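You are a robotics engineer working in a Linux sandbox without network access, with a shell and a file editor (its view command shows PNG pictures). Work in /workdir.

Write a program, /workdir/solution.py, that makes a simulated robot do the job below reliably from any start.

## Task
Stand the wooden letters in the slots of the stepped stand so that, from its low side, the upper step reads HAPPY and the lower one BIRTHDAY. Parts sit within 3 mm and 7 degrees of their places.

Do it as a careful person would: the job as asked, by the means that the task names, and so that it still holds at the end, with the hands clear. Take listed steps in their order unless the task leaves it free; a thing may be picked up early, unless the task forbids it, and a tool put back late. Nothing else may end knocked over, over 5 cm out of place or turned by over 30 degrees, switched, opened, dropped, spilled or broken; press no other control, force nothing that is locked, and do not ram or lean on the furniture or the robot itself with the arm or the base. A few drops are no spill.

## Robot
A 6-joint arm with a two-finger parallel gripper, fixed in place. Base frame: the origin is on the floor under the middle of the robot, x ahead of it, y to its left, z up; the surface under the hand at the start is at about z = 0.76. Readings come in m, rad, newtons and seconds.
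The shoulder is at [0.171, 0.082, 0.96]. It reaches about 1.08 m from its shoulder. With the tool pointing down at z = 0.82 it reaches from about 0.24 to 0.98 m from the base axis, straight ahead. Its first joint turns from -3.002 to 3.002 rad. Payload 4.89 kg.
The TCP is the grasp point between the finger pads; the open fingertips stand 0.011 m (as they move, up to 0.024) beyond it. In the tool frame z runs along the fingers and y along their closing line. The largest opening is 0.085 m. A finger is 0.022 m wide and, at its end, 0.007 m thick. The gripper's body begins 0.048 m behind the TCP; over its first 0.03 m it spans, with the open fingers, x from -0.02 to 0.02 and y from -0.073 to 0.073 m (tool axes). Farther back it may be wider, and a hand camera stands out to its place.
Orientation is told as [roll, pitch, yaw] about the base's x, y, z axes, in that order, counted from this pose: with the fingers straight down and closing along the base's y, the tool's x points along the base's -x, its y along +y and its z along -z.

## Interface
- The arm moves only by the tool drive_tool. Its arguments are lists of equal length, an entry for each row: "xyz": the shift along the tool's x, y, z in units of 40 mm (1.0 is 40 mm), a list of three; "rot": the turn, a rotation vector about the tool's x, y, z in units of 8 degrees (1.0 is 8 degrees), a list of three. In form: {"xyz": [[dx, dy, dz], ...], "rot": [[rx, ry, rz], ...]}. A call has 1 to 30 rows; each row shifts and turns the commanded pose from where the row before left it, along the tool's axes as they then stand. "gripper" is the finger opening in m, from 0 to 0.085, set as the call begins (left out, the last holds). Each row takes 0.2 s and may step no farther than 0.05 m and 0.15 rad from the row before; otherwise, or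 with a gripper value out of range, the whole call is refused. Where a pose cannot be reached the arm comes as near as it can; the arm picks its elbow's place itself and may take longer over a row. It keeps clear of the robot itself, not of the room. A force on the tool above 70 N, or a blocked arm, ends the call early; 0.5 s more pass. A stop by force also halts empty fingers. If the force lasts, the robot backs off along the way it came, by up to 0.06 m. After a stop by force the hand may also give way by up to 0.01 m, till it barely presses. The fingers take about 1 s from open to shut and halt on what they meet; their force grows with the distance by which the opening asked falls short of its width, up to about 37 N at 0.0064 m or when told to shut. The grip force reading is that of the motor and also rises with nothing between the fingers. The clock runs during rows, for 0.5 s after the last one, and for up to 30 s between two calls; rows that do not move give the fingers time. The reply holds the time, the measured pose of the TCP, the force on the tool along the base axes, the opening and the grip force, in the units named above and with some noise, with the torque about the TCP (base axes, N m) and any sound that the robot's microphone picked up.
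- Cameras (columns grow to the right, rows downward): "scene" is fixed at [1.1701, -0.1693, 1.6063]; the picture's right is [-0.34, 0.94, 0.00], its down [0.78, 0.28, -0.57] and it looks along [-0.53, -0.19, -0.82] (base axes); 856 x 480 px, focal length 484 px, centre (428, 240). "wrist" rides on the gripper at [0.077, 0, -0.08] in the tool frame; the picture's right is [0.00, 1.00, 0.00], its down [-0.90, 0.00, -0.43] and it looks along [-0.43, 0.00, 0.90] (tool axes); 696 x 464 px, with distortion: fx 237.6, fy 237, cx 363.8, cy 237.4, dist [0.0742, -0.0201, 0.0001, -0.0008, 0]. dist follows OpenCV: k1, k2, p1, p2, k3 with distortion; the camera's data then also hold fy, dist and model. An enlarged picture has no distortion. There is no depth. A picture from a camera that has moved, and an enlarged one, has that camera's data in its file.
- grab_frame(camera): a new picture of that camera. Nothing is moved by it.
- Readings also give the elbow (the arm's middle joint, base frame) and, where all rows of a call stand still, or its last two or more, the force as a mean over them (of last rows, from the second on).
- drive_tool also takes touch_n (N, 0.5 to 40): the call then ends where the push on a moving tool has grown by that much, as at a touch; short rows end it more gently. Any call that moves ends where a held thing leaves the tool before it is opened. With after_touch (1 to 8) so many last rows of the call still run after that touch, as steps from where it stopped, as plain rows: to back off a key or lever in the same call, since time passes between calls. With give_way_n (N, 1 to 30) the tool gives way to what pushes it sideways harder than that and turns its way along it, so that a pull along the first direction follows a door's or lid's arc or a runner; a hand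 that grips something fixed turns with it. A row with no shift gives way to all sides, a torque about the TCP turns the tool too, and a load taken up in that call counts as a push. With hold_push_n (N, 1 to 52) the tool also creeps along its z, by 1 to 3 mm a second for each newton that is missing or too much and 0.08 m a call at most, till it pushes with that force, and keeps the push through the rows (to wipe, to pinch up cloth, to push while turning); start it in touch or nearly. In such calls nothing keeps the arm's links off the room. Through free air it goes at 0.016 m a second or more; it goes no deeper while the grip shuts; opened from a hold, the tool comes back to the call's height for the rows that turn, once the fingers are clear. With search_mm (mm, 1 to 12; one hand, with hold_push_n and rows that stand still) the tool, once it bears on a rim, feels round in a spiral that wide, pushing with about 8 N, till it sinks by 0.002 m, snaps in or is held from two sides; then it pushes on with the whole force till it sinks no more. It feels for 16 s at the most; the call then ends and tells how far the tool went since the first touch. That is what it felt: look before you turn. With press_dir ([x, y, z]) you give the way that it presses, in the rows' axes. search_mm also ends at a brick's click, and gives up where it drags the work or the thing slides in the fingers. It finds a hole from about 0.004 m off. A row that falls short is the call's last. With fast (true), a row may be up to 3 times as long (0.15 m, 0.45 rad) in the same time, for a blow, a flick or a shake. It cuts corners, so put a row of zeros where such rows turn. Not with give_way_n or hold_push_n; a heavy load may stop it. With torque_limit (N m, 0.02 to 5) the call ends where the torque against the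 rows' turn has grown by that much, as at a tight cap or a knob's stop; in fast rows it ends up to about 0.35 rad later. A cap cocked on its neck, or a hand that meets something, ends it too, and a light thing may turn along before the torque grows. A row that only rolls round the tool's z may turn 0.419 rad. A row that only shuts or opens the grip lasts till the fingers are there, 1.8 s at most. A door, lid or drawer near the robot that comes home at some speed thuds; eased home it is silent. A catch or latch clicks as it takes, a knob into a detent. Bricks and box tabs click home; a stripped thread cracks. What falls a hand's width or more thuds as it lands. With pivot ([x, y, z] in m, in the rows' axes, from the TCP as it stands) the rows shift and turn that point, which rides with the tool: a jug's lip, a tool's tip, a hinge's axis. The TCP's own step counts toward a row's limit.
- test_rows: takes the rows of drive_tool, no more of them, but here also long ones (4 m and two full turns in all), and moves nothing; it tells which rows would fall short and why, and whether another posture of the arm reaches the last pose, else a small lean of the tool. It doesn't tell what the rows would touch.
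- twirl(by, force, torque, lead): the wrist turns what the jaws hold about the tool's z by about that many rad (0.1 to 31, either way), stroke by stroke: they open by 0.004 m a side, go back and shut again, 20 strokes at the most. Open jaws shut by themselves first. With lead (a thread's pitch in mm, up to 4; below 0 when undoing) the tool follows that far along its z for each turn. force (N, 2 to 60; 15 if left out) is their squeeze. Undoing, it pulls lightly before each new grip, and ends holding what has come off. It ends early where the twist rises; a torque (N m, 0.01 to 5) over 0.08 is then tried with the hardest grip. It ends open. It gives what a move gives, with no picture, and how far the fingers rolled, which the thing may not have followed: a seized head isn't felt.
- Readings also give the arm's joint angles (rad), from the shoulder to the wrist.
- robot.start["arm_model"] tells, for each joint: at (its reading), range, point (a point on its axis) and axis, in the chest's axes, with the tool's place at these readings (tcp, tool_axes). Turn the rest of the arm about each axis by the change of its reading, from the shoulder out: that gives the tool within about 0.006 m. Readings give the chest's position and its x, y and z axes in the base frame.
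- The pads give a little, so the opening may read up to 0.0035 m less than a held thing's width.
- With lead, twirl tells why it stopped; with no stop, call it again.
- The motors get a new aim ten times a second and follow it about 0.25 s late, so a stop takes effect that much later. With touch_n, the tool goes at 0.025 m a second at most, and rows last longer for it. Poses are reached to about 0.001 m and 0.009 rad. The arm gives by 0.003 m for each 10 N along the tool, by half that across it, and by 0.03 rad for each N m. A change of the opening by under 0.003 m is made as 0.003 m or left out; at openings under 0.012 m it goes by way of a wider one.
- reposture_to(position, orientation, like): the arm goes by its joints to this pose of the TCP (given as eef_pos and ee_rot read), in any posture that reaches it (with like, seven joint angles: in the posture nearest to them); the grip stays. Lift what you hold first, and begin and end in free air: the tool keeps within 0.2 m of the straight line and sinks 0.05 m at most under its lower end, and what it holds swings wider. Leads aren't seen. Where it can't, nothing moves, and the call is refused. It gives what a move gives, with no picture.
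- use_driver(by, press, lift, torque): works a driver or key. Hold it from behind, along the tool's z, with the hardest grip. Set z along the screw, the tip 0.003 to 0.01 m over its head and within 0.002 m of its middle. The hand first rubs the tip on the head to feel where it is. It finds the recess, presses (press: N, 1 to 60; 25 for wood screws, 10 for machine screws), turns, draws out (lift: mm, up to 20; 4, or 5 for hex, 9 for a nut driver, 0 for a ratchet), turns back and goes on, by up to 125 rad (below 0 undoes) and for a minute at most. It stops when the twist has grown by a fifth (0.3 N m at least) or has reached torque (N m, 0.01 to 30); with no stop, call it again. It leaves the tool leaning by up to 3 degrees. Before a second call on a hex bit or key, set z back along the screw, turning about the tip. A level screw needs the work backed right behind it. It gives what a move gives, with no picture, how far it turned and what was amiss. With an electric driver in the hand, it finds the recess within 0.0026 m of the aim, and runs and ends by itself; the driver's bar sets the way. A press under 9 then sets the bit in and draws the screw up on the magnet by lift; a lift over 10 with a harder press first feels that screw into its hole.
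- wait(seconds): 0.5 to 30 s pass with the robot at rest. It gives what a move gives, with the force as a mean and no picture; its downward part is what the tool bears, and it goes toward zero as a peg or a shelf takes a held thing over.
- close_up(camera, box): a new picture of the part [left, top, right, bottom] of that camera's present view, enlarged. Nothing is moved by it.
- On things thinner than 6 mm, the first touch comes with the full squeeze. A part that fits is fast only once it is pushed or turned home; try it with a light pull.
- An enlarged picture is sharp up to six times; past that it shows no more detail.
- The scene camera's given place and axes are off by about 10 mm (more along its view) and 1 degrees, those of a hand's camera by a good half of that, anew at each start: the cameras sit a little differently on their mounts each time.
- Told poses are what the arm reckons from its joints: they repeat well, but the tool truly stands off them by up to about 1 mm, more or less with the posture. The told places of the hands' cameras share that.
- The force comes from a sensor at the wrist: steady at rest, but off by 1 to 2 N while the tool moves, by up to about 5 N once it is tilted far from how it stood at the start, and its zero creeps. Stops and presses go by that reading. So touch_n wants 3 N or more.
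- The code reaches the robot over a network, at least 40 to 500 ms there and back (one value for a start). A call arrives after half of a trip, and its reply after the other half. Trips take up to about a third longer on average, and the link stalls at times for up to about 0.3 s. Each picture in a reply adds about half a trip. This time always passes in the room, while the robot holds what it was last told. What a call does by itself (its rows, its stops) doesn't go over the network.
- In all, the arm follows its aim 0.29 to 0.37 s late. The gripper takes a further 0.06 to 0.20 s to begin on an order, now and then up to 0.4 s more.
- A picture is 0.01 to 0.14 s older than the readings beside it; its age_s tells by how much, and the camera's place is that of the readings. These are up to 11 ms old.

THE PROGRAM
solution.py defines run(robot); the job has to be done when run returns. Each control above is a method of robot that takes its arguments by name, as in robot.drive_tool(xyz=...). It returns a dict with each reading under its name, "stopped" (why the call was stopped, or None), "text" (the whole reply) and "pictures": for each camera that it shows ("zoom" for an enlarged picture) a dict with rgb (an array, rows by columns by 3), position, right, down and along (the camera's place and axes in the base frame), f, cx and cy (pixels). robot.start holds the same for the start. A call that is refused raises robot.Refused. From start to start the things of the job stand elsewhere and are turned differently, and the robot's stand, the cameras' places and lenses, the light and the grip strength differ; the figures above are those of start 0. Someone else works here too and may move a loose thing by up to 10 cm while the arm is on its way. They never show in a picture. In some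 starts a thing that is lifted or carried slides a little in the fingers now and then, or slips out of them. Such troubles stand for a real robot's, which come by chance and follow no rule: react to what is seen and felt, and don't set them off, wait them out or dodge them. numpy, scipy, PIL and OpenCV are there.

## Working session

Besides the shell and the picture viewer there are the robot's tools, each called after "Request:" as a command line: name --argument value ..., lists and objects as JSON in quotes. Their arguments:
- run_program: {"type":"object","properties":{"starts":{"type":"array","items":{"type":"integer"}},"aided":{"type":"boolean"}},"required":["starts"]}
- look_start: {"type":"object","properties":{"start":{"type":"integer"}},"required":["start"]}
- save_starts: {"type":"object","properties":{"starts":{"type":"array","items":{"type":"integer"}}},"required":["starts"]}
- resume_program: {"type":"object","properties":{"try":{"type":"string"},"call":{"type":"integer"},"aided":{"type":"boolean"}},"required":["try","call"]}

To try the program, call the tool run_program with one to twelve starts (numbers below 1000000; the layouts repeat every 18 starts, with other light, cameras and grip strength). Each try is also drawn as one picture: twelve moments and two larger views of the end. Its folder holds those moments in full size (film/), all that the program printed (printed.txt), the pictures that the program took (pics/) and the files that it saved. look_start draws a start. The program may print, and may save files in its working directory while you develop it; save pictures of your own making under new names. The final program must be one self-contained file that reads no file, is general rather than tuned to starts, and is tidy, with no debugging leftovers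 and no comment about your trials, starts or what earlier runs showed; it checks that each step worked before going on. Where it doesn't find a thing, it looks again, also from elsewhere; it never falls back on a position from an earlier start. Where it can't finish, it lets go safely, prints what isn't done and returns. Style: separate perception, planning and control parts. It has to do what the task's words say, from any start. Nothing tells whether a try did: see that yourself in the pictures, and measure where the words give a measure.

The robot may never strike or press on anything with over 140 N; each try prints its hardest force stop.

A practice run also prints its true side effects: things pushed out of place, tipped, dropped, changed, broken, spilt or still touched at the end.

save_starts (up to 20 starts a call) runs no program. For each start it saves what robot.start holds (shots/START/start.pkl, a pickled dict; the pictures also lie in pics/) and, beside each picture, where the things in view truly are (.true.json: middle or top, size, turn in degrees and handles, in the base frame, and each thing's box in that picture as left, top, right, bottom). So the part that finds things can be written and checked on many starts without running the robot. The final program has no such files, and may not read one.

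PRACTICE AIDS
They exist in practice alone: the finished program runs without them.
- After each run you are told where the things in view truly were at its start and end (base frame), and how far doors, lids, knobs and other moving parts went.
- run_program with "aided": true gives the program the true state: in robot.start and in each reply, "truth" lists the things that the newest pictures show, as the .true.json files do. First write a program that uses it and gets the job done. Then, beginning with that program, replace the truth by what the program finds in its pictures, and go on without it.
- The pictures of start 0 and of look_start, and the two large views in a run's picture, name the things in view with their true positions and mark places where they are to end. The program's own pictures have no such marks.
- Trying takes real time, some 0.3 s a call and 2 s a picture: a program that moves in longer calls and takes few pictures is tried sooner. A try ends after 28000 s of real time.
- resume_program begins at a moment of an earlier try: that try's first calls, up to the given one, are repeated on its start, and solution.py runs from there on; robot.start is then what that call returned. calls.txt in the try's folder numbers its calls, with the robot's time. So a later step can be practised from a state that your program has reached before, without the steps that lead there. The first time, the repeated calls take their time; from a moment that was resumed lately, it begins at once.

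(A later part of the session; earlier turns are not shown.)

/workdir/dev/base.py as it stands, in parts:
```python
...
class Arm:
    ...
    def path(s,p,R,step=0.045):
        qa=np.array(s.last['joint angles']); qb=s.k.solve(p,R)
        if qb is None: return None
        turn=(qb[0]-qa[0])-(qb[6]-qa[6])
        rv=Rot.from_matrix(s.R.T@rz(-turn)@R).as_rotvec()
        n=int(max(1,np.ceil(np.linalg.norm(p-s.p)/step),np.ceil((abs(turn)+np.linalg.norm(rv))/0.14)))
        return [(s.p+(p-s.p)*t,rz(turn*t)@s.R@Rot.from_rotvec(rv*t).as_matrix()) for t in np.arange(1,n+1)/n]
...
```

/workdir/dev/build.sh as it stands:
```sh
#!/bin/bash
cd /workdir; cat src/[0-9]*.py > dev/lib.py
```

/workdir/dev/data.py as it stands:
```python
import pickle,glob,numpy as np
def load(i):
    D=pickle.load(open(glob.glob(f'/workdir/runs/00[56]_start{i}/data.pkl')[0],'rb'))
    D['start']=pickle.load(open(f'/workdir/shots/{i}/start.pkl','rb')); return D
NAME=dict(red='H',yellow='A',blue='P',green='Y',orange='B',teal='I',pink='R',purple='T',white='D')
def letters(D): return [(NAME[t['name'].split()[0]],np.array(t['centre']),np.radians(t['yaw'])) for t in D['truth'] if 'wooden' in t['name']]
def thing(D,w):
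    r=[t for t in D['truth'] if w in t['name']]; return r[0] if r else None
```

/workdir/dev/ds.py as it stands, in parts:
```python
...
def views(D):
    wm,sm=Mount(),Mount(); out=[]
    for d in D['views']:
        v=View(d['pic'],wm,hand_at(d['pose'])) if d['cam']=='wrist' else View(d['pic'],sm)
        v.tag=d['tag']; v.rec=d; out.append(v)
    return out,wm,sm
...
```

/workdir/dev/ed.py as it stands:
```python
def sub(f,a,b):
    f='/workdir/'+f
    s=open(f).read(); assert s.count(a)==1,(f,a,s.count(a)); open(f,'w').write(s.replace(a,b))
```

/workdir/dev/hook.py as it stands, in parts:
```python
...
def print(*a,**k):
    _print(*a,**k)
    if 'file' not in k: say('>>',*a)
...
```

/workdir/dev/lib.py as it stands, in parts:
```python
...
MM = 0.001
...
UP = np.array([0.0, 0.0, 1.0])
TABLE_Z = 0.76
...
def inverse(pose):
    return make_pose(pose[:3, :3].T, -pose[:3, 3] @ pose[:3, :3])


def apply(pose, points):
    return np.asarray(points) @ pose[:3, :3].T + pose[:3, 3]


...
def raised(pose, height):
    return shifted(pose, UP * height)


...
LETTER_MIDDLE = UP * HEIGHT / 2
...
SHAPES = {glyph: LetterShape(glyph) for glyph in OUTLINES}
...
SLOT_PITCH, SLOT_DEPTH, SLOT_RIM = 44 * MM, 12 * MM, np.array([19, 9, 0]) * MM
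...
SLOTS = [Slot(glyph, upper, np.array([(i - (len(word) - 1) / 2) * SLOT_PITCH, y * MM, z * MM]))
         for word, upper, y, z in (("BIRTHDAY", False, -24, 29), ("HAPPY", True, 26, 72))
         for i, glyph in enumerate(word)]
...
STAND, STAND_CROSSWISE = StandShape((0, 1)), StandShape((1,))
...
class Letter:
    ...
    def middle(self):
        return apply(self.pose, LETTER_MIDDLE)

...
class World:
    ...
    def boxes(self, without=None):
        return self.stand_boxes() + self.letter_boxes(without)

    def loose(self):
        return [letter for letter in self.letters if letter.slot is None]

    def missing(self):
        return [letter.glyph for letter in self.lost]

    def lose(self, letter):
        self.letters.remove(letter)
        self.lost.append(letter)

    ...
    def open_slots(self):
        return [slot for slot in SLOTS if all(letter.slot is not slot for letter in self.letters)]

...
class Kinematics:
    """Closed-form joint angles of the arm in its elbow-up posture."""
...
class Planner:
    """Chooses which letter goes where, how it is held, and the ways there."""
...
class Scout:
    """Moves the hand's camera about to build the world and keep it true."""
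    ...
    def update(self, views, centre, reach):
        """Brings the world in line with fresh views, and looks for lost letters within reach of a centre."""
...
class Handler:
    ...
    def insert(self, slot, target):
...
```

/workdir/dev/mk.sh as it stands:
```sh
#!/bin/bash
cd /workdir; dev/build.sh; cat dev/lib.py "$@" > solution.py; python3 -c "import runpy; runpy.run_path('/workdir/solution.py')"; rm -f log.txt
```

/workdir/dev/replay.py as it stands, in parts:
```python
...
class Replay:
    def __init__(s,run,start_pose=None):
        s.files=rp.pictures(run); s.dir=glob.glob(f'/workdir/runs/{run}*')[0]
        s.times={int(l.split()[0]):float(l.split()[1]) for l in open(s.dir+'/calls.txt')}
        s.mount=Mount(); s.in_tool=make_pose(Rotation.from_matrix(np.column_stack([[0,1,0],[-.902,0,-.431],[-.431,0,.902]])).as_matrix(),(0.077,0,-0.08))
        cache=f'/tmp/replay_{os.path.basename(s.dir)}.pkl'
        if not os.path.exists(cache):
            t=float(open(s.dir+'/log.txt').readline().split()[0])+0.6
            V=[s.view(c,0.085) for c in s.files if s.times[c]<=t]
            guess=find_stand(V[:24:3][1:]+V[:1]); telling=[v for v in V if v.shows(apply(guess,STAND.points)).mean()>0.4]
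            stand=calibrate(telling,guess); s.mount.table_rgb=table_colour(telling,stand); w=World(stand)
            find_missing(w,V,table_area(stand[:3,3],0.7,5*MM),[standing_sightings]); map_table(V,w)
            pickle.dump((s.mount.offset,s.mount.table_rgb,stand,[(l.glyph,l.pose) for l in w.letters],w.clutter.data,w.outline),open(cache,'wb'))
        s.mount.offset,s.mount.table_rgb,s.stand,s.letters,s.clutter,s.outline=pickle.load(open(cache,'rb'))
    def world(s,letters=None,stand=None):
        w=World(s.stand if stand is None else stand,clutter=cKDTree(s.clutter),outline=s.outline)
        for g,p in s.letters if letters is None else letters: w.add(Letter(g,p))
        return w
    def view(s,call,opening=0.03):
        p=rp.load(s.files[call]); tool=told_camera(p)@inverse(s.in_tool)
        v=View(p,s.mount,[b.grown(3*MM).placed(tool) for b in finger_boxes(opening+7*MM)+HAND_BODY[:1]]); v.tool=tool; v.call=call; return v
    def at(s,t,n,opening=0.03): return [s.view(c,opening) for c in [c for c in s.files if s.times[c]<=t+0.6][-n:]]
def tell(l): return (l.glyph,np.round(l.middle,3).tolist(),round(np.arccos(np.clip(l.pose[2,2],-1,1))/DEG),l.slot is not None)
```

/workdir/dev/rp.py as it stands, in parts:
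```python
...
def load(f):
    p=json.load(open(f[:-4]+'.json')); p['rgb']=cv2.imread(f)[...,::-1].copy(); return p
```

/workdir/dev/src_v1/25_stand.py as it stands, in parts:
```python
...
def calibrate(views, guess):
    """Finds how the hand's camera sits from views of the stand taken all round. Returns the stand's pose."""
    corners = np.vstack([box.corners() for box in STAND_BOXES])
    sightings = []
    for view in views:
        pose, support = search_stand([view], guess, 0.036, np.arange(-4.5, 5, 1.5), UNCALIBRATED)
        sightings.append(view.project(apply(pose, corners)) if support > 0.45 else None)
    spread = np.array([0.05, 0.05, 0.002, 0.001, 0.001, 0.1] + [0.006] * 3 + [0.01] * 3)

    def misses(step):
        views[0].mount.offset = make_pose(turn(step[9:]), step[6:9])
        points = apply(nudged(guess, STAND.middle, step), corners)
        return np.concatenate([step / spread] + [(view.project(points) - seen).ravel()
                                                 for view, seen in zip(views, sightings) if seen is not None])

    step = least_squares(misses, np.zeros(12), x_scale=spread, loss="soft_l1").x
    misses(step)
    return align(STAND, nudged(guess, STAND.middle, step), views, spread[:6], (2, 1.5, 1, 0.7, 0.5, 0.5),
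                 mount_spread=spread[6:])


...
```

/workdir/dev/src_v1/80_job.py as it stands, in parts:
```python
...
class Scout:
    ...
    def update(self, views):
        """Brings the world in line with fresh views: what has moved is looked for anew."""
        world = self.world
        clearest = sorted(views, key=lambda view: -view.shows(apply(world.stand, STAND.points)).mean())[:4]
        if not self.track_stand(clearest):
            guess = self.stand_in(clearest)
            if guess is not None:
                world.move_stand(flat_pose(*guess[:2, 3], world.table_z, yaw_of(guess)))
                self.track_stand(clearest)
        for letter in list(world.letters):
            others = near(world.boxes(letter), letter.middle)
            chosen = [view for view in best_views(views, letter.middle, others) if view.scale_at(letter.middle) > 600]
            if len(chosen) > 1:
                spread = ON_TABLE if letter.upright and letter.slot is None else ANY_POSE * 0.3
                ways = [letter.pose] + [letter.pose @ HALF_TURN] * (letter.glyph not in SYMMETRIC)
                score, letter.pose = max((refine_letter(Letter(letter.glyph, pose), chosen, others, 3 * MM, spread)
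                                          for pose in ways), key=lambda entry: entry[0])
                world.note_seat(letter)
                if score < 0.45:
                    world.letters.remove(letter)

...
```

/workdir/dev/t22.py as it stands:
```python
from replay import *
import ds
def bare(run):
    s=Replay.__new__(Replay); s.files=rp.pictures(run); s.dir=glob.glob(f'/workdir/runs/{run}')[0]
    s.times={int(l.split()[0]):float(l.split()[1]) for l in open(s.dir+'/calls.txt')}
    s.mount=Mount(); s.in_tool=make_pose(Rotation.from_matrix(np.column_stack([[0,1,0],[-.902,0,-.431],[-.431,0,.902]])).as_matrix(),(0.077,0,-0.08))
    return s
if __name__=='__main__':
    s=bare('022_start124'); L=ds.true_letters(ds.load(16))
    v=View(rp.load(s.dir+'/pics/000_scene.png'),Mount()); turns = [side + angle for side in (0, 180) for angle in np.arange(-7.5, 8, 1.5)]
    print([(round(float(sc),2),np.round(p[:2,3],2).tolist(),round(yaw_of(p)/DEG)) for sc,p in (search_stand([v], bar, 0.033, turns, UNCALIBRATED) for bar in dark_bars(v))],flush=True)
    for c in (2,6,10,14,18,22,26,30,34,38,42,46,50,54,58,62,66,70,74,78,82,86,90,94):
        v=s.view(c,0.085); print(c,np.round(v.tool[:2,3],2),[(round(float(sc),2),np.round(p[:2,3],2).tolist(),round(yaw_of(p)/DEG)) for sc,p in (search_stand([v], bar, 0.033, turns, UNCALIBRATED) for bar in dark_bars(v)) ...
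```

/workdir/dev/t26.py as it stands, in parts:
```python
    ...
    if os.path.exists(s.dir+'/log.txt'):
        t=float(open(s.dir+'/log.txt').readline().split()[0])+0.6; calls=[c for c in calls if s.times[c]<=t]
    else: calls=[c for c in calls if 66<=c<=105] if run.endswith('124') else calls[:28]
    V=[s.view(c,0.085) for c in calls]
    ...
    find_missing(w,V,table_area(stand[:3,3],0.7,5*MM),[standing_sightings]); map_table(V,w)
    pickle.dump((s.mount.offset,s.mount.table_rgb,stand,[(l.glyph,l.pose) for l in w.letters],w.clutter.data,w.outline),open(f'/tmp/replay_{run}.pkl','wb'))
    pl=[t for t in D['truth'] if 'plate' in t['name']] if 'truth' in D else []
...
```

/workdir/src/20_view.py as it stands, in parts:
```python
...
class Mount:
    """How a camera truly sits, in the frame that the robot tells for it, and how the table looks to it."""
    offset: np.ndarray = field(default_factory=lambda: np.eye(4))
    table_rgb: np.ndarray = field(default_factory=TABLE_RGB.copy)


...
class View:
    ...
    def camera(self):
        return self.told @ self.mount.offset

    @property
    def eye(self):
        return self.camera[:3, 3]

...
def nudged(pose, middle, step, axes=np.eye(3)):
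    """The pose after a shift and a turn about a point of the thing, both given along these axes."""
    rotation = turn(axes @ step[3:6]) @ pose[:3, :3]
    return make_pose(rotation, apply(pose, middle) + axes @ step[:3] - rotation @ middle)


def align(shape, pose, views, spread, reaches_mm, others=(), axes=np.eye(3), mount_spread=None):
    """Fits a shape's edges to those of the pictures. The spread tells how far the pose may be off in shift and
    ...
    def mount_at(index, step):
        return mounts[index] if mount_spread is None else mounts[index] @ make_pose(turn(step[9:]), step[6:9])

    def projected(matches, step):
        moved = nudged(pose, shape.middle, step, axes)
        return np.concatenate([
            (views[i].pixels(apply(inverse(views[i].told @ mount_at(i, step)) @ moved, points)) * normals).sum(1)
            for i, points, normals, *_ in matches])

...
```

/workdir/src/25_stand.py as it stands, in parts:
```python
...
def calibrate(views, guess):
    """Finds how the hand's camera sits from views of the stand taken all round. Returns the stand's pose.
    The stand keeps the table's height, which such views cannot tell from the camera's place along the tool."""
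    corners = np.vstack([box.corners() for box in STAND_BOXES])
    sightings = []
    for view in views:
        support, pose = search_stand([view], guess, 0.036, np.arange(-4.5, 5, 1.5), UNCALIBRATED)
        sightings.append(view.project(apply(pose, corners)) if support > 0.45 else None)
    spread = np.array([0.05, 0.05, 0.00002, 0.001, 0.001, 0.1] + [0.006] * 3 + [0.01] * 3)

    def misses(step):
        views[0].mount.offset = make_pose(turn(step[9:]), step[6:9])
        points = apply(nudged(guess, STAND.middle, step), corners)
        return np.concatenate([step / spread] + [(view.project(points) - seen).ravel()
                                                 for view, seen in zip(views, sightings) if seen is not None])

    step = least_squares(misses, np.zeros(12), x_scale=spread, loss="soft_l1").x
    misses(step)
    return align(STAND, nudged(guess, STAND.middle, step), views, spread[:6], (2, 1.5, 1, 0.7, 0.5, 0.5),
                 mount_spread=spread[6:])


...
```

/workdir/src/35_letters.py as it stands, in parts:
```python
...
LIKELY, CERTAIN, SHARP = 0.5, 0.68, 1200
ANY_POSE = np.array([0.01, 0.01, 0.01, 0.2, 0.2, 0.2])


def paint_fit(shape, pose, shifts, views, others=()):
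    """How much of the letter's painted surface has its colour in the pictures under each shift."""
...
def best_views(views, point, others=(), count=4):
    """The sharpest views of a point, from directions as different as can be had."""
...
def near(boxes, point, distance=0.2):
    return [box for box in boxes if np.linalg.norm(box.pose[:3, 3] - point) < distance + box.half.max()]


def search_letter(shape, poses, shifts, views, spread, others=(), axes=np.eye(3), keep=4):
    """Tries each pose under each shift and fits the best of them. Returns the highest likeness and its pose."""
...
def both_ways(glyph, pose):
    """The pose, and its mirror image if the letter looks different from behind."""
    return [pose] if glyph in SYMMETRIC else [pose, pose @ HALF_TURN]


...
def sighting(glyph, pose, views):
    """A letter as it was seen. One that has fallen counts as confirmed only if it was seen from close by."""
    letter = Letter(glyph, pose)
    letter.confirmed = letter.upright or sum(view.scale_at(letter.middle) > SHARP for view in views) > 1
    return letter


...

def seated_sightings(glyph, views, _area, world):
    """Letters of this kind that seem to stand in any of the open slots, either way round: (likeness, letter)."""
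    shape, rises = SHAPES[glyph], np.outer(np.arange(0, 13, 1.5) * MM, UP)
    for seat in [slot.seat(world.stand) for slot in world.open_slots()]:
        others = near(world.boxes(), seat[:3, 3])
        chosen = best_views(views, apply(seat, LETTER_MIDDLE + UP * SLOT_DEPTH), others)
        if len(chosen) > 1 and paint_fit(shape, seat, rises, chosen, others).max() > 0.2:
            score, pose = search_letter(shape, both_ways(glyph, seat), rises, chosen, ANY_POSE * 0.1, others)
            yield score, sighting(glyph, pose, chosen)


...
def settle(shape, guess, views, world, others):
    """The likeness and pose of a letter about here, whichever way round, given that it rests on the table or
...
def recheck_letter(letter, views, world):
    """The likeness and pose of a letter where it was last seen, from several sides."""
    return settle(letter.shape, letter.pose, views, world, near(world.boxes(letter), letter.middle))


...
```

```bash
cd /workdir && python3 - <<'E'
import sys; sys.path.insert(0,'dev')
from ed import sub
f='src/35_letters.py'
sub(f,'''def seated_sightings(glyph, views, _area, world):
    """Letters of this kind that seem to stand in any of the open slots, either way round: (likeness, letter)."""
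    shape, rises = SHAPES[glyph], np.outer(np.arange(0, 13, 1.5) * MM, UP)
    for seat in [slot.seat(world.stand) for slot in world.open_slots()]:
        others = near(world.boxes(), seat[:3, 3])
        chosen = best_views(views, apply(seat, LETTER_MIDDLE + UP * SLOT_DEPTH), others)
        if len(chosen) > 1 and paint_fit(shape, seat, rises, chosen, others).max() > 0.2:
            score, pose = search_letter(shape, both_ways(glyph, seat), rises, chosen, ANY_POSE * 0.1, others)
            yield score, sighting(glyph, pose, chosen)
''','''def fit_in_slot(shape, slot, views, world, others):
    """The likeness and pose of a letter in a slot, either way round and however deep. It is to be expected in a
    slot of its own, so a likeness counts for more there."""
    poses = both_ways(shape.glyph, slot.seat(world.stand))
    score, pose = search_letter(shape, poses, SLOT_RISES, views, ANY_POSE * 0.1, others)
    return score + 0.12 * (slot.glyph == shape.glyph), pose


def seated_sightings(glyph, views, _area, world):
    """Letters of this kind that seem to stand in any of the open slots: (likeness, letter)."""
    for slot in world.open_slots():
        seat = slot.seat(world.stand)
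        others = near(world.boxes(), seat[:3, 3])
        chosen = best_views(views, apply(seat, LETTER_MIDDLE + UP * SLOT_DEPTH), others)
        if len(chosen) > 1 and paint_fit(SHAPES[glyph], seat, SLOT_RISES, chosen, others).max() > 0.12:
            score, pose = fit_in_slot(SHAPES[glyph], slot, chosen, world, others)
            yield score, sighting(glyph, pose, chosen)
''')
sub(f,'''ANY_POSE = np.array([0.01, 0.01, 0.01, 0.2, 0.2, 0.2])
''','''ANY_POSE = np.array([0.01, 0.01, 0.01, 0.2, 0.2, 0.2])
SLOT_RISES = np.outer(np.arange(0, 13, 1.5) * MM, UP)
''')
sub(f,'''    return settle(letter.shape, letter.pose, views, world, near(world.boxes(letter), letter.middle))
''','''    others = near(world.boxes(letter), letter.middle)
    in_slot = [fit_in_slot(letter.shape, letter.slot, views, world, others)] if letter.slot else []
    return max(in_slot + [settle(letter.shape, letter.pose, views, world, others)], key=score_of)
''')
f='src/25_stand.py'
sub(f,'''[0.05, 0.05, 0.00002, 0.001, 0.001, 0.1]''','''[0.05, 0.05, 0.002, 0.001, 0.001, 0.1]''')
sub(f,'''    The stand keeps the table's height, which such views cannot tell from the camera's place along the tool."""
''','''    Such views tell heights poorly, so all that the camera sees is lifted till the stand rests on the table."""
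''')
sub(f,'''    return align(STAND, nudged(guess, STAND.middle, step), views, spread[:6], (2, 1.5, 1, 0.7, 0.5, 0.5),
                 mount_spread=spread[6:])
''','''    stand = align(STAND, nudged(guess, STAND.middle, step), views, spread[:6], (2, 1.5, 1, 0.7, 0.5, 0.5),
                  mount_spread=spread[6:])
    views[0].mount.lift += TABLE_Z - stand[2, 3]
    return raised(stand, TABLE_Z - stand[2, 3])
''')
f='src/20_view.py'
sub(f,'''    """How a camera truly sits, in the frame that the robot tells for it, and how the table looks to it."""
    offset: np.ndarray = field(default_factory=lambda: np.eye(4))
''','''    """How a camera truly sits: in the frame that the robot tells for it, and higher. And how the table looks to it."""
    offset: np.ndarray = field(default_factory=lambda: np.eye(4))
    lift: float = 0.0
''')
sub(f,'''        return self.told @ self.mount.offset
''','''        return self.camera_at(self.mount.offset)

    def camera_at(self, offset):
        return raised(self.told @ offset, self.mount.lift)
''')
sub(f,'''inverse(views[i].told @ mount_at(i, step))''','''inverse(views[i].camera_at(mount_at(i, step)))''')
E
grep -n "\.told\|Mount(" src/*.py; dev/build.sh; awk 'length>120{print FILENAME": "FNR}' src/*.py; grep -n "table_z" src/*.py | wc -l
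```

```text
src/20_view.py:73:        self.told, self.mount, self.in_the_way = told_camera(picture), mount, list(in_the_way)
src/20_view.py:83:        return raised(self.told @ offset, self.mount.lift)
src/70_arm.py:82:        self.arm, self.mount = arm, Mount()
src/80_job.py:58:        rough = find_stand([View(self.arm.robot.start["pictures"]["scene"], Mount())], least=0.35)
16
```

```bash
cd /workdir/dev; export OMP_NUM_THREADS=1; rm -f /tmp/replay_*.pkl; python3 - <<'E'
import re
s=open('replay.py').read()
s=s.replace("t=float(open(s.dir+'/log.txt').readline().split()[0])+0.6\n            V=[s.view(c,0.085) for c in s.files if s.times[c]<=t]",
"t=float(open(s.dir+'/log.txt').readline().split()[0])+0.6 if os.path.exists(s.dir+'/log.txt') else next(a for a,b in zip(s.times.values(),list(s.times.values())[1:]) if b-a>30)+0.01\n            V=[s.view(c,0.085) for c in [c for c in s.files if s.times[c]<=t][-28:]]")
s=s.replace("(s.mount.offset,s.mount.table_rgb,stand","(s.mount.lift,s.mount.offset,s.mount.table_rgb,stand").replace("s.mount.offset,s.mount.table_rgb,s.stand","s.mount.lift,s.mount.offset,s.mount.table_rgb,s.stand")
s+='''
def scout(R,w):
    sc=Scout.__new__(Scout); sc.world=w; return sc
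'''
open('replay.py','w').write(s)
s=open('t26.py').read(); open('t26.py','w').write(s.replace("(s.mount.offset,","(s.mount.lift,s.mount.offset,"))
E
cat > t29.py <<'E'
from replay import *
R=Replay('024_start124'); print(R.mount.lift)
for t,n in ((1736,8),(1223,8),(1853,24)):
    w=R.world([(s.glyph,s.seat(R.stand)) for s in SLOTS]); V=R.at(t,n,0.025); f=lib.recheck_letter; out=[]
    def g(l,v,w): r=f(l,v,w); out.append(f'{l.glyph}{r[0]*100:.0f}'); return r
    lib.recheck_letter=g; scout(R,w).update(V,R.stand[:3,3],0.3); lib.recheck_letter=f
    print(t,out,w.missing(),[tell(l) for l in w.loose()],flush=True)
w=R.world([(s.glyph,s.seat(R.stand)) for s in SLOTS if s.glyph not in 'RB']); scout(R,w).update(R.at(1736,8,0.025),R.stand[:3,3],0.3); print(w.missing(),[tell(l) for l in w.loose()])
E
cat > t30.py <<'E'
from replay import *
import ds
R=Replay('022_start124'); print(R.mount.lift)
w=R.world([(g,SLOTS[0].seat(R.stand) if g=='B' else q) for g,q in R.letters]); P=Planner(w,Kinematics(pickle.load(open('../shots/106/start.pkl','rb'))))
w.lose([l for l in w.letters if l.glyph=='H' and l.middle[1]<-0.3][0])
for t,c in ((533.6,(0.62,-0.46)),(643.6,(0.62,-0.36))):
    t0=time.time(); scout(R,w).update(R.at(t,8,0.03),np.array([*c,.79]),0.3)
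    print(t,w.missing(),[(tell(l),l.confirmed) for l in w.loose() if not l.upright],round(time.time()-t0),flush=True)
E
(python3 t29.py > /tmp/a.txt 2>&1 & python3 t30.py > /tmp/b.txt 2>&1; wait); cat /tmp/a.txt /tmp/b.txt
```

```text
0.002127112334835757
1736 ['I83', 'R62', 'T85', 'H72', 'D73', 'A69', 'H89', 'A86', 'P88', 'P86', 'Y90'] [] []
1223 ['I84', 'R61', 'T87', 'H76', 'D72', 'A70', 'Y89', 'H89', 'A90', 'P95', 'P88', 'Y91'] [] []
1853 ['B57', 'R57', 'D78', 'A71', 'Y87', 'H75', 'A78', 'P82', 'P78', 'Y89'] [] []
[] []
0.002645459126130234
533.6 ['D'] [(('T', [0.615, -0.345, 0.768], 90, False), np.True_), (('H', [0.572, -0.418, 0.768], 90, False), np.True_), (('P', [0.661, -0.298, 0.779], 67, False), np.True_)] 118
643.6 ['Y'] [(('T', [0.615, -0.346, 0.768], 90, False), np.True_), (('H', [0.572, -0.419, 0.768], 90, False), np.True_), (('P', [0.661, -0.298, 0.777], 72, False), np.True_), (('D', [0.69, -0.253, 0.768], 90, False), np.True_)] 19
```

```bash
cd /workdir; cat dev/drop.py; dev/mk.sh dev/hook.py dev/drop.py
```

```text
# ---- development only: lets letters go on the way, to practise the recovery
RNG=[]; DROPS={}
_carry=Handler.carry
def carry(self,target):
    if not RNG: RNG.append(np.random.default_rng(int(abs(self.world.stand[0,3])*1e7)))
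    rng=RNG[0]; l=self.held
    if DROPS.get(id(l),0)==0 and len(DROPS)<13:
        DROPS[id(l)]=1
        if rng.random()<DROP_SHARE:
            goal=raised(target@inverse(self.grip),Planner.HOVER)
            st=self.planner.route(self.arm.pose,goal,self.span,l,self.grip)
            poses=[self.arm.pose]
            for s in st[:-1]: poses+=self.arm.kinematics.line(poses[-1],s,0.03)+[s]*2
            poses=poses[1:]; k=int(rng.integers(1,len(poses)))
            self.arm.drive(poses[:k]); self.arm.drive((poses[k:]+[poses[-1]]*4)[:4],gripper=self.span+0.006)
            self.arm.grip(0)
            say('DROP',l.glyph,k,len(poses),np.round(apply(inverse(self.world.stand),(poses[k]@self.grip)[:3,3])*1000))
            raise Setback('dropped for practice')
    _carry(self,target)
Handler.carry=carry
DROP_SHARE=0.45
NAME=dict(red='H',yellow='A',blue='P',green='Y',orange='B',teal='I',pink='R',purple='T',white='D')
TRUTH={}
_crop=HandCamera.crop
def crop(self,centre,zoom):
    rb=self.arm.robot; f=rb.close_up
    def g(**k):
        r=f(**k); TRUTH.setdefault('all',[]).extend(r.get('truth',[])); return r
    rb.close_up=g
    try: return _crop(self,centre,zoom)
    finally: rb.close_up=f
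HandCamera.crop=crop
def _truth(r,sc,views,centre,reach):
    seen={}
    for t in TRUTH.pop('all',[])[-13*len(views):]:
        if 'wooden letter' in t['name']: seen[(t['name'],tuple(np.round(t['centre'],3)))]=t
    w=sc.world; out=[]
    for t in seen.values():
        g=NAME[t['name'].split()[0]]; c=np.array(t['centre'])
        d=min([np.linalg.norm(l.middle-c) for l in w.letters if l.glyph==g]+[9])
        if d>0.004: out.append((g,np.round(apply(inverse(w.stand),c)*1000).tolist(),round(d*1000)))
    if out: say('TRUTH differs',out)
wrap(Scout,'update',_truth)
_update=Scout.look_round
def look_round(self,p): TRUTH.pop('all',None); _update(self,p)
Scout.look_round=look_round
```

Request:
run_program --starts '[124,115,119,123]' --aided true

```text
start 124: the program ran to its end; ended at 1981 s after 850 calls; force stops 0; side effects: none; picture: runs/025_start124/film.png
truly, at the start (base frame, m): stepped letter stand middle [0.85, -0.285, 0.796], turned 46.0 degrees; red wooden letter middle [0.623, -0.462, 0.791], turned -66.0 degrees; yellow wooden letter middle [0.736, -0.163, 0.791], turned 62.0 degrees; blue wooden letter middle [0.419, -0.512, 0.791], turned -85.0 degrees; blue wooden letter middle [0.649, -0.332, 0.791], turned 179.0 degrees; green wooden letter middle [0.776, -0.244, 0.791], turned 81.0 degrees; orange wooden letter middle [0.604, -0.531, 0.791], turned 62.0 degrees; teal wooden letter middle [0.939, -0.056, 0.791], turned -103.0 degrees; pink wooden letter middle [0.704, -0.216, 0.791], turned 93.0 degrees; purple wooden letter middle [0.599, -0.373, 0.791], turned 145.0 degrees; red wooden letter middle [0.84, 0.01, 0.791], turned 53.0 degrees; white wooden letter middle [0.689, -0.281, 0.791], turned 2.0 degrees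; yellow wooden letter middle [1.055, -0.055, 0.791], turned 65.0 degrees; green wooden letter middle [0.814, -0.159, 0.791], turned 114.0 degrees
truly, at the end (base frame, m): stepped letter stand middle [0.85, -0.285, 0.796], turned 46.0 degrees; red wooden letter middle [0.771, -0.33, 0.851], turned -134.0 degrees; yellow wooden letter middle [0.8, -0.299, 0.851], turned -134.0 degrees; blue wooden letter middle [0.862, -0.236, 0.851], turned 46.0 degrees; blue wooden letter middle [0.831, -0.267, 0.851], turned 46.0 degrees; green wooden letter middle [0.892, -0.204, 0.851], turned -134.0 degrees; orange wooden letter middle [0.761, -0.413, 0.808], turned 46.0 degrees; teal wooden letter middle [0.791, -0.381, 0.808], turned -134.0 degrees; pink wooden letter middle [0.822, -0.349, 0.808], turned 46.0 degrees; purple wooden letter middle [0.852, -0.318, 0.808], turned -134.0 degrees; red wooden letter middle [0.882, -0.286, 0.808], turned 46.0 degrees; white wooden letter middle [0.998, -0.262, 0.767], turned -53.0 degrees; yellow wooden letter middle [0.944, -0.224, 0.808], turned 46.0 degrees; green wooden letter middle [0.975, -0.191, 0.808], turned -134.0 degrees; side plate middle [1.025, -0.403, 0.789], turned -70.0 degrees; side plate middle [1.026, -0.403, 0.782], turned -43.0 degrees
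Setback: dropped for practice.
Setback: the I has slipped out of the fingers.
Setback: dropped for practice.
Setback: the R has slipped out of the fingers.
Setback: dropped for practice.
Setback: the T has slipped out of the fingers.
Setback: dropped for practice.
Setback: the Y has slipped out of the fingers.
Setback: dropped for practice.
Setback: the Y has slipped out of the fingers.
Setback: dropped for practice.
Setback: the H has slipped out of the fingers.
Setback: dropped for practice.
Setback: the D has slipped out of the fingers.
Setback: the arm stopped in row 8: the held thing left the tool.
Setback: the Y has slipped out of the fingers.
Not done: the D on the lower step.

start 115: the program ran to its end; ended at 2229 s after 821 calls; force stops 0; side effects: sign i7 on the floor; picture: runs/025_start115/film.png
truly, at the start (base frame, m): stepped letter stand middle [0.68, -0.213, 0.796], turned -141.0 degrees; red wooden letter middle [0.517, -0.42, 0.791], turned -99.0 degrees; yellow wooden letter middle [0.654, -0.1, 0.791], turned -121.0 degrees; blue wooden letter middle [0.471, -0.471, 0.791], turned 2.0 degrees; blue wooden letter middle [0.388, -0.391, 0.791], turned -48.0 degrees; green wooden letter middle [1.009, 0.002, 0.791], turned 156.0 degrees; orange wooden letter middle [0.513, -0.211, 0.791], turned 51.0 degrees; teal wooden letter middle [0.736, -0.012, 0.791], turned -48.0 degrees; pink wooden letter middle [0.403, -0.21, 0.791], turned 87.0 degrees; purple wooden letter middle [0.283, -0.401, 0.791], turned -72.0 degrees; red wooden letter middle [0.903, 0.223, 0.791], turned 46.0 degrees; white wooden letter middle [0.578, -0.102, 0.791], turned 113.0 degrees; yellow wooden letter middle [0.911, 0.036, 0.791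], turned 123.0 degrees; green wooden letter middle [0.679, 0.006, 0.791], turned 17.0 degrees; glass cake dome middle [0.7, -0.53, 0.862], turned -45.0 degrees
truly, at the end (base frame, m): stepped letter stand middle [0.68, -0.213, 0.796], turned -141.0 degrees; red wooden letter middle [0.649, -0.208, 0.808], turned 39.0 degrees; yellow wooden letter middle [0.58, -0.264, 0.808], turned -141.0 degrees; blue wooden letter middle [0.663, -0.261, 0.851], turned -141.0 degrees; blue wooden letter middle [0.729, -0.321, 0.767], turned -143.0 degrees; green wooden letter middle [0.629, -0.289, 0.851], turned 39.0 degrees; orange wooden letter middle [0.785, -0.097, 0.808], turned -141.0 degrees; pink wooden letter middle [0.717, -0.153, 0.808], turned -141.0 degrees; purple wooden letter middle [0.682, -0.18, 0.808], turned 39.0 degrees; red wooden letter middle [0.766, -0.178, 0.851], turned 39.0 degrees; white wooden letter middle [0.615, -0.236, 0.808], turned -141.0 degrees; yellow wooden letter middle [0.731, -0.206, 0.851], turned 39.0 degrees; green wooden letter middle [0.546, -0.292, 0.808], turned 39.0 degrees; side plate middle [0.919, -0.297, 0.789], turned -70.0 degrees; side plate middle [0.92, -0.297, 0.782], turned -43.0 degrees; side plate middle [0.919, -0.297, 0.776], turned -24.0 degrees
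Setback: dropped for practice.
Setback: the H has slipped out of the fingers.
Setback: dropped for practice.
Setback: the A has slipped out of the fingers.
Setback: dropped for practice.
Setback: the D has slipped out of the fingers.
Setback: dropped for practice.
Setback: the I has slipped out of the fingers.
Setback: dropped for practice.
Setback: the P has slipped out of the fingers.
Setback: dropped for practice.
Setback: the Y has slipped out of the fingers.
Not done: the I on the lower step.
Not done: the P on the upper step.

start 119: the program ran to its end; ended at 1661 s after 725 calls; force stops 0; side effects: none; picture: runs/025_start119/film.png
truly, at the start (base frame, m): stepped letter stand middle [0.706, -0.217, 0.796], turned -133.0 degrees; red wooden letter middle [0.644, -0.12, 0.791], turned -31.0 degrees; yellow wooden letter middle [0.74, 0.018, 0.791], turned 89.0 degrees; blue wooden letter middle [0.436, -0.245, 0.791], turned -122.0 degrees; blue wooden letter middle [0.501, -0.353, 0.791], turned 9.0 degrees; green wooden letter middle [1.041, -0.055, 0.791], turned -107.0 degrees; orange wooden letter middle [0.412, -0.363, 0.791], turned -79.0 degrees; teal wooden letter middle [0.89, -0.004, 0.791], turned -42.0 degrees; pink wooden letter middle [0.626, -0.175, 0.791], turned 111.0 degrees; purple wooden letter middle [0.561, -0.401, 0.791], turned 16.0 degrees; red wooden letter middle [0.977, -0.01, 0.791], turned -140.0 degrees; white wooden letter middle [0.464, -0.418, 0.791], turned 2.0 degrees; yellow wooden letter middle [0.885, 0.082, 0.791], turned -115.0 degrees; green wooden letter middle [0.543, -0.106, 0.791], turned 12.0 degrees; blue washing bowl middle [0.29, -0.615, 0.801], turned -45.0 degrees; glass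 cake dome middle [0.7, -0.53, 0.862], turned -45.0 degrees
truly, at the end (base frame, m): stepped letter stand middle [0.707, -0.217, 0.796], turned -133.0 degrees; red wooden letter middle [0.674, -0.216, 0.808], turned 48.0 degrees; yellow wooden letter middle [0.614, -0.282, 0.808], turned 47.0 degrees; blue wooden letter middle [0.695, -0.267, 0.851], turned -132.0 degrees; blue wooden letter middle [0.726, -0.234, 0.851], turned -133.0 degrees; green wooden letter middle [0.666, -0.299, 0.851], turned 47.0 degrees; orange wooden letter middle [0.793, -0.087, 0.808], turned -133.0 degrees; teal wooden letter middle [0.763, -0.12, 0.808], turned -133.0 degrees; pink wooden letter middle [0.733, -0.152, 0.808], turned -133.0 degrees; purple wooden letter middle [0.704, -0.184, 0.808], turned 47.0 degrees; red wooden letter middle [0.785, -0.17, 0.851], turned -133.0 degrees; white wooden letter middle [0.644, -0.249, 0.808], turned -132.0 degrees; yellow wooden letter middle [0.779, -0.129, 0.802], turned 42.0 degrees; green wooden letter middle [0.585, -0.314, 0.808], turned -133.0 degrees; side plate middle [0.919, -0.297, 0.789], turned -70.0 degrees; side plate middle [0.92, -0.297, 0.782], turned -43.0 degrees
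Setback: dropped for practice.
Setback: the Y has slipped out of the fingers.
Setback: dropped for practice.
Setback: the B has slipped out of the fingers.
Setback: dropped for practice.
Setback: the H has slipped out of the fingers.
Setback: dropped for practice.
Setback: the D has slipped out of the fingers.
Setback: the fingers did not close on the Y as planned.
Setback: dropped for practice.
Setback: the Y has slipped out of the fingers.
Setback: dropped for practice.
Setback: the T has slipped out of the fingers.
Setback: dropped for practice.
Setback: the A has slipped out of the fingers.
Not done: the A on the upper step.

start 123: the program ran to its end; ended at 1382 s after 545 calls; force stops 0; side effects: none; picture: runs/025_start123/film.png
truly, at the start (base frame, m): stepped letter stand middle [0.627, -0.389, 0.796], turned 34.0 degrees; red wooden letter middle [0.565, -0.278, 0.791], turned -105.0 degrees; yellow wooden letter middle [1.107, -0.16, 0.791], turned -13.0 degrees; blue wooden letter middle [0.526, -0.608, 0.791], turned 6.0 degrees; blue wooden letter middle [0.458, -0.631, 0.791], turned 10.0 degrees; green wooden letter middle [0.807, -0.239, 0.791], turned -125.0 degrees; orange wooden letter middle [0.248, -0.654, 0.791], turned -29.0 degrees; teal wooden letter middle [0.861, -0.179, 0.791], turned -39.0 degrees; pink wooden letter middle [0.721, -0.144, 0.791], turned 13.0 degrees; purple wooden letter middle [0.42, -0.55, 0.791], turned 166.0 degrees; red wooden letter middle [0.873, -0.054, 0.791], turned 12.0 degrees; white wooden letter middle [0.34, -0.618, 0.791], turned -63.0 degrees; yellow wooden letter middle [0.807, -0.153, 0.791], turned -176.0 degrees; green wooden letter middle [0.965, -0.284, 0.791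], turned 0.0 degrees; blue washing bowl middle [0.29, -0.827, 0.801], turned -45.0 degrees
truly, at the end (base frame, m): stepped letter stand middle [0.627, -0.39, 0.796], turned 34.0 degrees; red wooden letter middle [0.54, -0.417, 0.851], turned -146.0 degrees; yellow wooden letter middle [0.577, -0.392, 0.851], turned 34.0 degrees; blue wooden letter middle [0.65, -0.344, 0.851], turned 34.0 degrees; blue wooden letter middle [0.612, -0.368, 0.851], turned 34.0 degrees; green wooden letter middle [0.769, -0.324, 0.808], turned -146.0 degrees; orange wooden letter middle [0.512, -0.495, 0.808], turned 33.0 degrees; teal wooden letter middle [0.549, -0.471, 0.808], turned -146.0 degrees; pink wooden letter middle [0.585, -0.447, 0.808], turned 34.0 degrees; purple wooden letter middle [0.622, -0.422, 0.808], turned -146.0 degrees; red wooden letter middle [0.659, -0.397, 0.808], turned 34.0 degrees; white wooden letter middle [0.696, -0.373, 0.808], turned 34.0 degrees; yellow wooden letter middle [0.732, -0.349, 0.808], turned -146.0 degrees; green wooden letter middle [0.685, -0.319, 0.851], turned 34.0 degrees; side plate middle [0.919, -0.509, 0.789], turned -70.0 degrees; side plate middle [0.92, -0.509, 0.782], turned -43.0 degrees
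Setback: dropped for practice.
Setback: the R has slipped out of the fingers.
Setback: dropped for practice.
Setback: the I has slipped out of the fingers.
Setback: dropped for practice.
Setback: the D has slipped out of the fingers.
Setback: dropped for practice.
Setback: the B has slipped out of the fingers.
Setback: dropped for practice.
Setback: the P has slipped out of the fingers.
Setback: dropped for practice.
Setback: the A has slipped out of the fingers.
The stand reads HAPPY BIRTHDAY.
```

```bash
cd /workdir; ls; cat dev/mk.sh; wc -l src/*.py; ls runs | tail -20
```

```text
dev
pics
runs
shots
solution.py
src
start0
view
#!/bin/bash
cd /workdir; dev/build.sh; cat dev/lib.py "$@" > solution.py; python3 -c "import runpy; runpy.run_path('/workdir/solution.py')"; rm -f log.txt
   328 src/10_head.py
    92 src/15_world.py
   284 src/20_view.py
   119 src/25_stand.py
   256 src/35_letters.py
    82 src/40_clutter.py
    60 src/50_kin.py
   328 src/55_plan.py
   109 src/70_arm.py
   377 src/80_job.py
  2035 total
020_start102
020_start103
020_start104
020_start105
020_start106
022_start115
022_start118
022_start120
022_start121
022_start122
022_start124
023_start104
023_start118
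023_start124
024_start118
024_start124
025_start115
025_start119
025_start123
025_start124
```

```bash
cd /workdir; cat src/10_head.py | cut -c1-160 | head -120; echo ...; cat src/15_world.py
```

```text
"""Stand the wooden letters in the stepped stand so that it reads HAPPY over BIRTHDAY.

The file has five parts: shapes, perception, planning, control, and the job that joins them.
Lengths are metres and poses are 4x4 matrices in the base frame unless a name says otherwise.
"""
from dataclasses import dataclass, field, replace
from functools import cached_property, lru_cache
from itertools import product
from operator import itemgetter

import cv2
import numpy as np
from scipy import ndimage
from scipy.optimize import least_squares
from scipy.spatial import ConvexHull, cKDTree
from scipy.spatial.transform import Rotation

MM = 0.001
DEG = np.pi / 180
UP = np.array([0.0, 0.0, 1.0])
TABLE_Z = 0.76


# ======================================================================================
# Shapes: poses, the letters, the stand and the hand
# ======================================================================================

def make_pose(rotation=None, position=(0, 0, 0)):
    pose = np.eye(4)
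    if rotation is not None:
        pose[:3, :3] = rotation
    pose[:3, 3] = position
    return pose


def turn(vector):
    return Rotation.from_rotvec(vector).as_matrix()


def turn_vector(rotation):
    return Rotation.from_matrix(rotation).as_rotvec()


def flat_pose(x, y, z, yaw):
    return make_pose(turn(UP * yaw), (x, y, z))


def yaw_of(pose):
    return np.arctan2(pose[1, 0], pose[0, 0])


def inverse(pose):
    return make_pose(pose[:3, :3].T, -pose[:3, 3] @ pose[:3, :3])


def apply(pose, points):
    return np.asarray(points) @ pose[:3, :3].T + pose[:3, 3]


def shifted(pose, offset):
    return make_pose(pose[:3, :3], pose[:3, 3] + offset)


def raised(pose, height):
    return shifted(pose, UP * height)


def unit(vectors):
    return vectors / np.maximum(np.linalg.norm(vectors, axis=-1, keepdims=True), 1e-12)


def pose_gap(a, b):
    """Distance and angle between two poses."""
    return np.linalg.norm(a[:3, 3] - b[:3, 3]), np.linalg.norm(turn_vector(a[:3, :3].T @ b[:3, :3]))


@dataclass
class Box:
    pose: np.ndarray
    half: np.ndarray

    @staticmethod
    def between(low_mm, high_mm):
        low, high = np.array(low_mm) * MM, np.array(high_mm) * MM
        return Box(make_pose(position=(low + high) / 2), abs(high - low) / 2)

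    def placed(self, pose):
        return Box(pose @ self.pose, self.half)

    def grown(self, margin):
        return Box(self.pose, self.half + margin)

    def corners(self):
        return apply(self.pose, np.array(list(product((-1, 1), repeat=3))) * self.half)

    def skin(self, spacing):
        """Points that cover the surface."""
        ticks = [np.linspace(-1, 1, int(np.ceil(2 * h / spacing)) + 1) for h in self.half]
        grid = np.stack(np.meshgrid(*ticks), -1).reshape(-1, 3)
        return apply(self.pose, grid[abs(grid).max(1) > 0.999] * self.half)

    def holds(self, points):
        return (abs(apply(inverse(self.pose), points)) < self.half).all(-1)

    def hides(self, points, eye):
        """Which of the points cannot be seen from the eye because of this box."""
        back = inverse(self.pose)
        start = apply(back, points)
        ray = apply(back, eye) - start + 1e-12
        a, b = (-self.half - start) / ray, (self.half - start) / ray
        return np.minimum(np.maximum(a, b).min(1), 1) > np.maximum(np.minimum(a, b).max(1), 0)


def stacked(boxes):
    poses = np.array([box.pose for box in boxes])
    return poses[:, :3, 3], poses[:, :3, :3].transpose(0, 2, 1), np.array([box.half for box in boxes])


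def box_gap(first, second):
    """The least gap between two stacks of boxes, by separating axes; below zero where they overlap."""
...


@dataclass(eq=False)
class Letter:
    """A letter, with what has gone wrong with it: balks are the directions from which the hand could not take it."""
    glyph: str
    pose: np.ndarray = None
    slot: Slot = None
    confirmed: bool = True
    setbacks: int = 0
    parkings: int = 0
    poor_sights: int = 0
    balks: list = field(default_factory=list)

    @property
    def shape(self):
        return SHAPES[self.glyph]

    @property
    def box(self):
        return LETTER_BOX.placed(self.pose)

    @property
    def middle(self):
        return apply(self.pose, LETTER_MIDDLE)

    @property
    def upright(self):
        return self.pose[2, 2] > np.cos(6 * DEG)


@dataclass
class World:
    """What is known of the table: the stand's pose, the letters, other things as points, and the table's outline."""
    stand: np.ndarray
    letters: list = field(default_factory=list)
    lost: list = field(default_factory=lambda: [Letter(slot.glyph) for slot in SLOTS])
    clutter: cKDTree = None
    outline: np.ndarray = None

    @property
    def table_z(self):
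        return self.stand[2, 3]

    def stand_boxes(self):
        return [box.placed(self.stand) for box in STAND_BOXES]

    def letter_boxes(self, without=None):
        return [letter.box for letter in self.letters if letter is not without]

    def boxes(self, without=None):
        return self.stand_boxes() + self.letter_boxes(without)

    def loose(self):
        return [letter for letter in self.letters if letter.slot is None]

    def missing(self):
        return [letter.glyph for letter in self.lost]

    def lose(self, letter):
        self.letters.remove(letter)
        self.lost.append(letter)

    def add(self, sighting):
        """Takes a sighting for one of the lost letters of its kind."""
        letter = self.lost.pop(self.missing().index(sighting.glyph))
        letter.pose, letter.confirmed = sighting.pose, sighting.confirmed
        self.letters.append(letter)
        self.note_seat(letter)

    def open_slots(self):
        return [slot for slot in SLOTS if all(letter.slot is not slot for letter in self.letters)]

    def note_seat(self, letter):
        """Notes the slot that a letter sits in, if it is one of its own and it reads the right way round."""
        letter.slot = None
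        for slot, seat in self.seats(letter.glyph, self.open_slots()):
            apart = np.linalg.norm(apply(seat, LETTER_MIDDLE) - letter.middle)
            if apart < 3.5 * MM and pose_gap(seat, letter.pose)[1] < 6 * DEG:
                letter.slot, letter.pose = slot, seat

    def seats(self, glyph, slots):
        """Each of these slots that is meant for the glyph, with each pose in which it reads right there."""
        ways = [np.eye(4), HALF_TURN] if glyph in SYMMETRIC else [np.eye(4)]
        return [(slot, slot.seat(self.stand) @ way) for slot in slots if slot.glyph == glyph for way in ways]

    def move_stand(self, pose):
        pose = flat_pose(*pose[:2, 3], self.table_z, yaw_of(pose))
        for letter in self.letters:
            if letter.slot is not None:
                letter.pose = pose @ inverse(self.stand) @ letter.pose
        self.stand = pose
```

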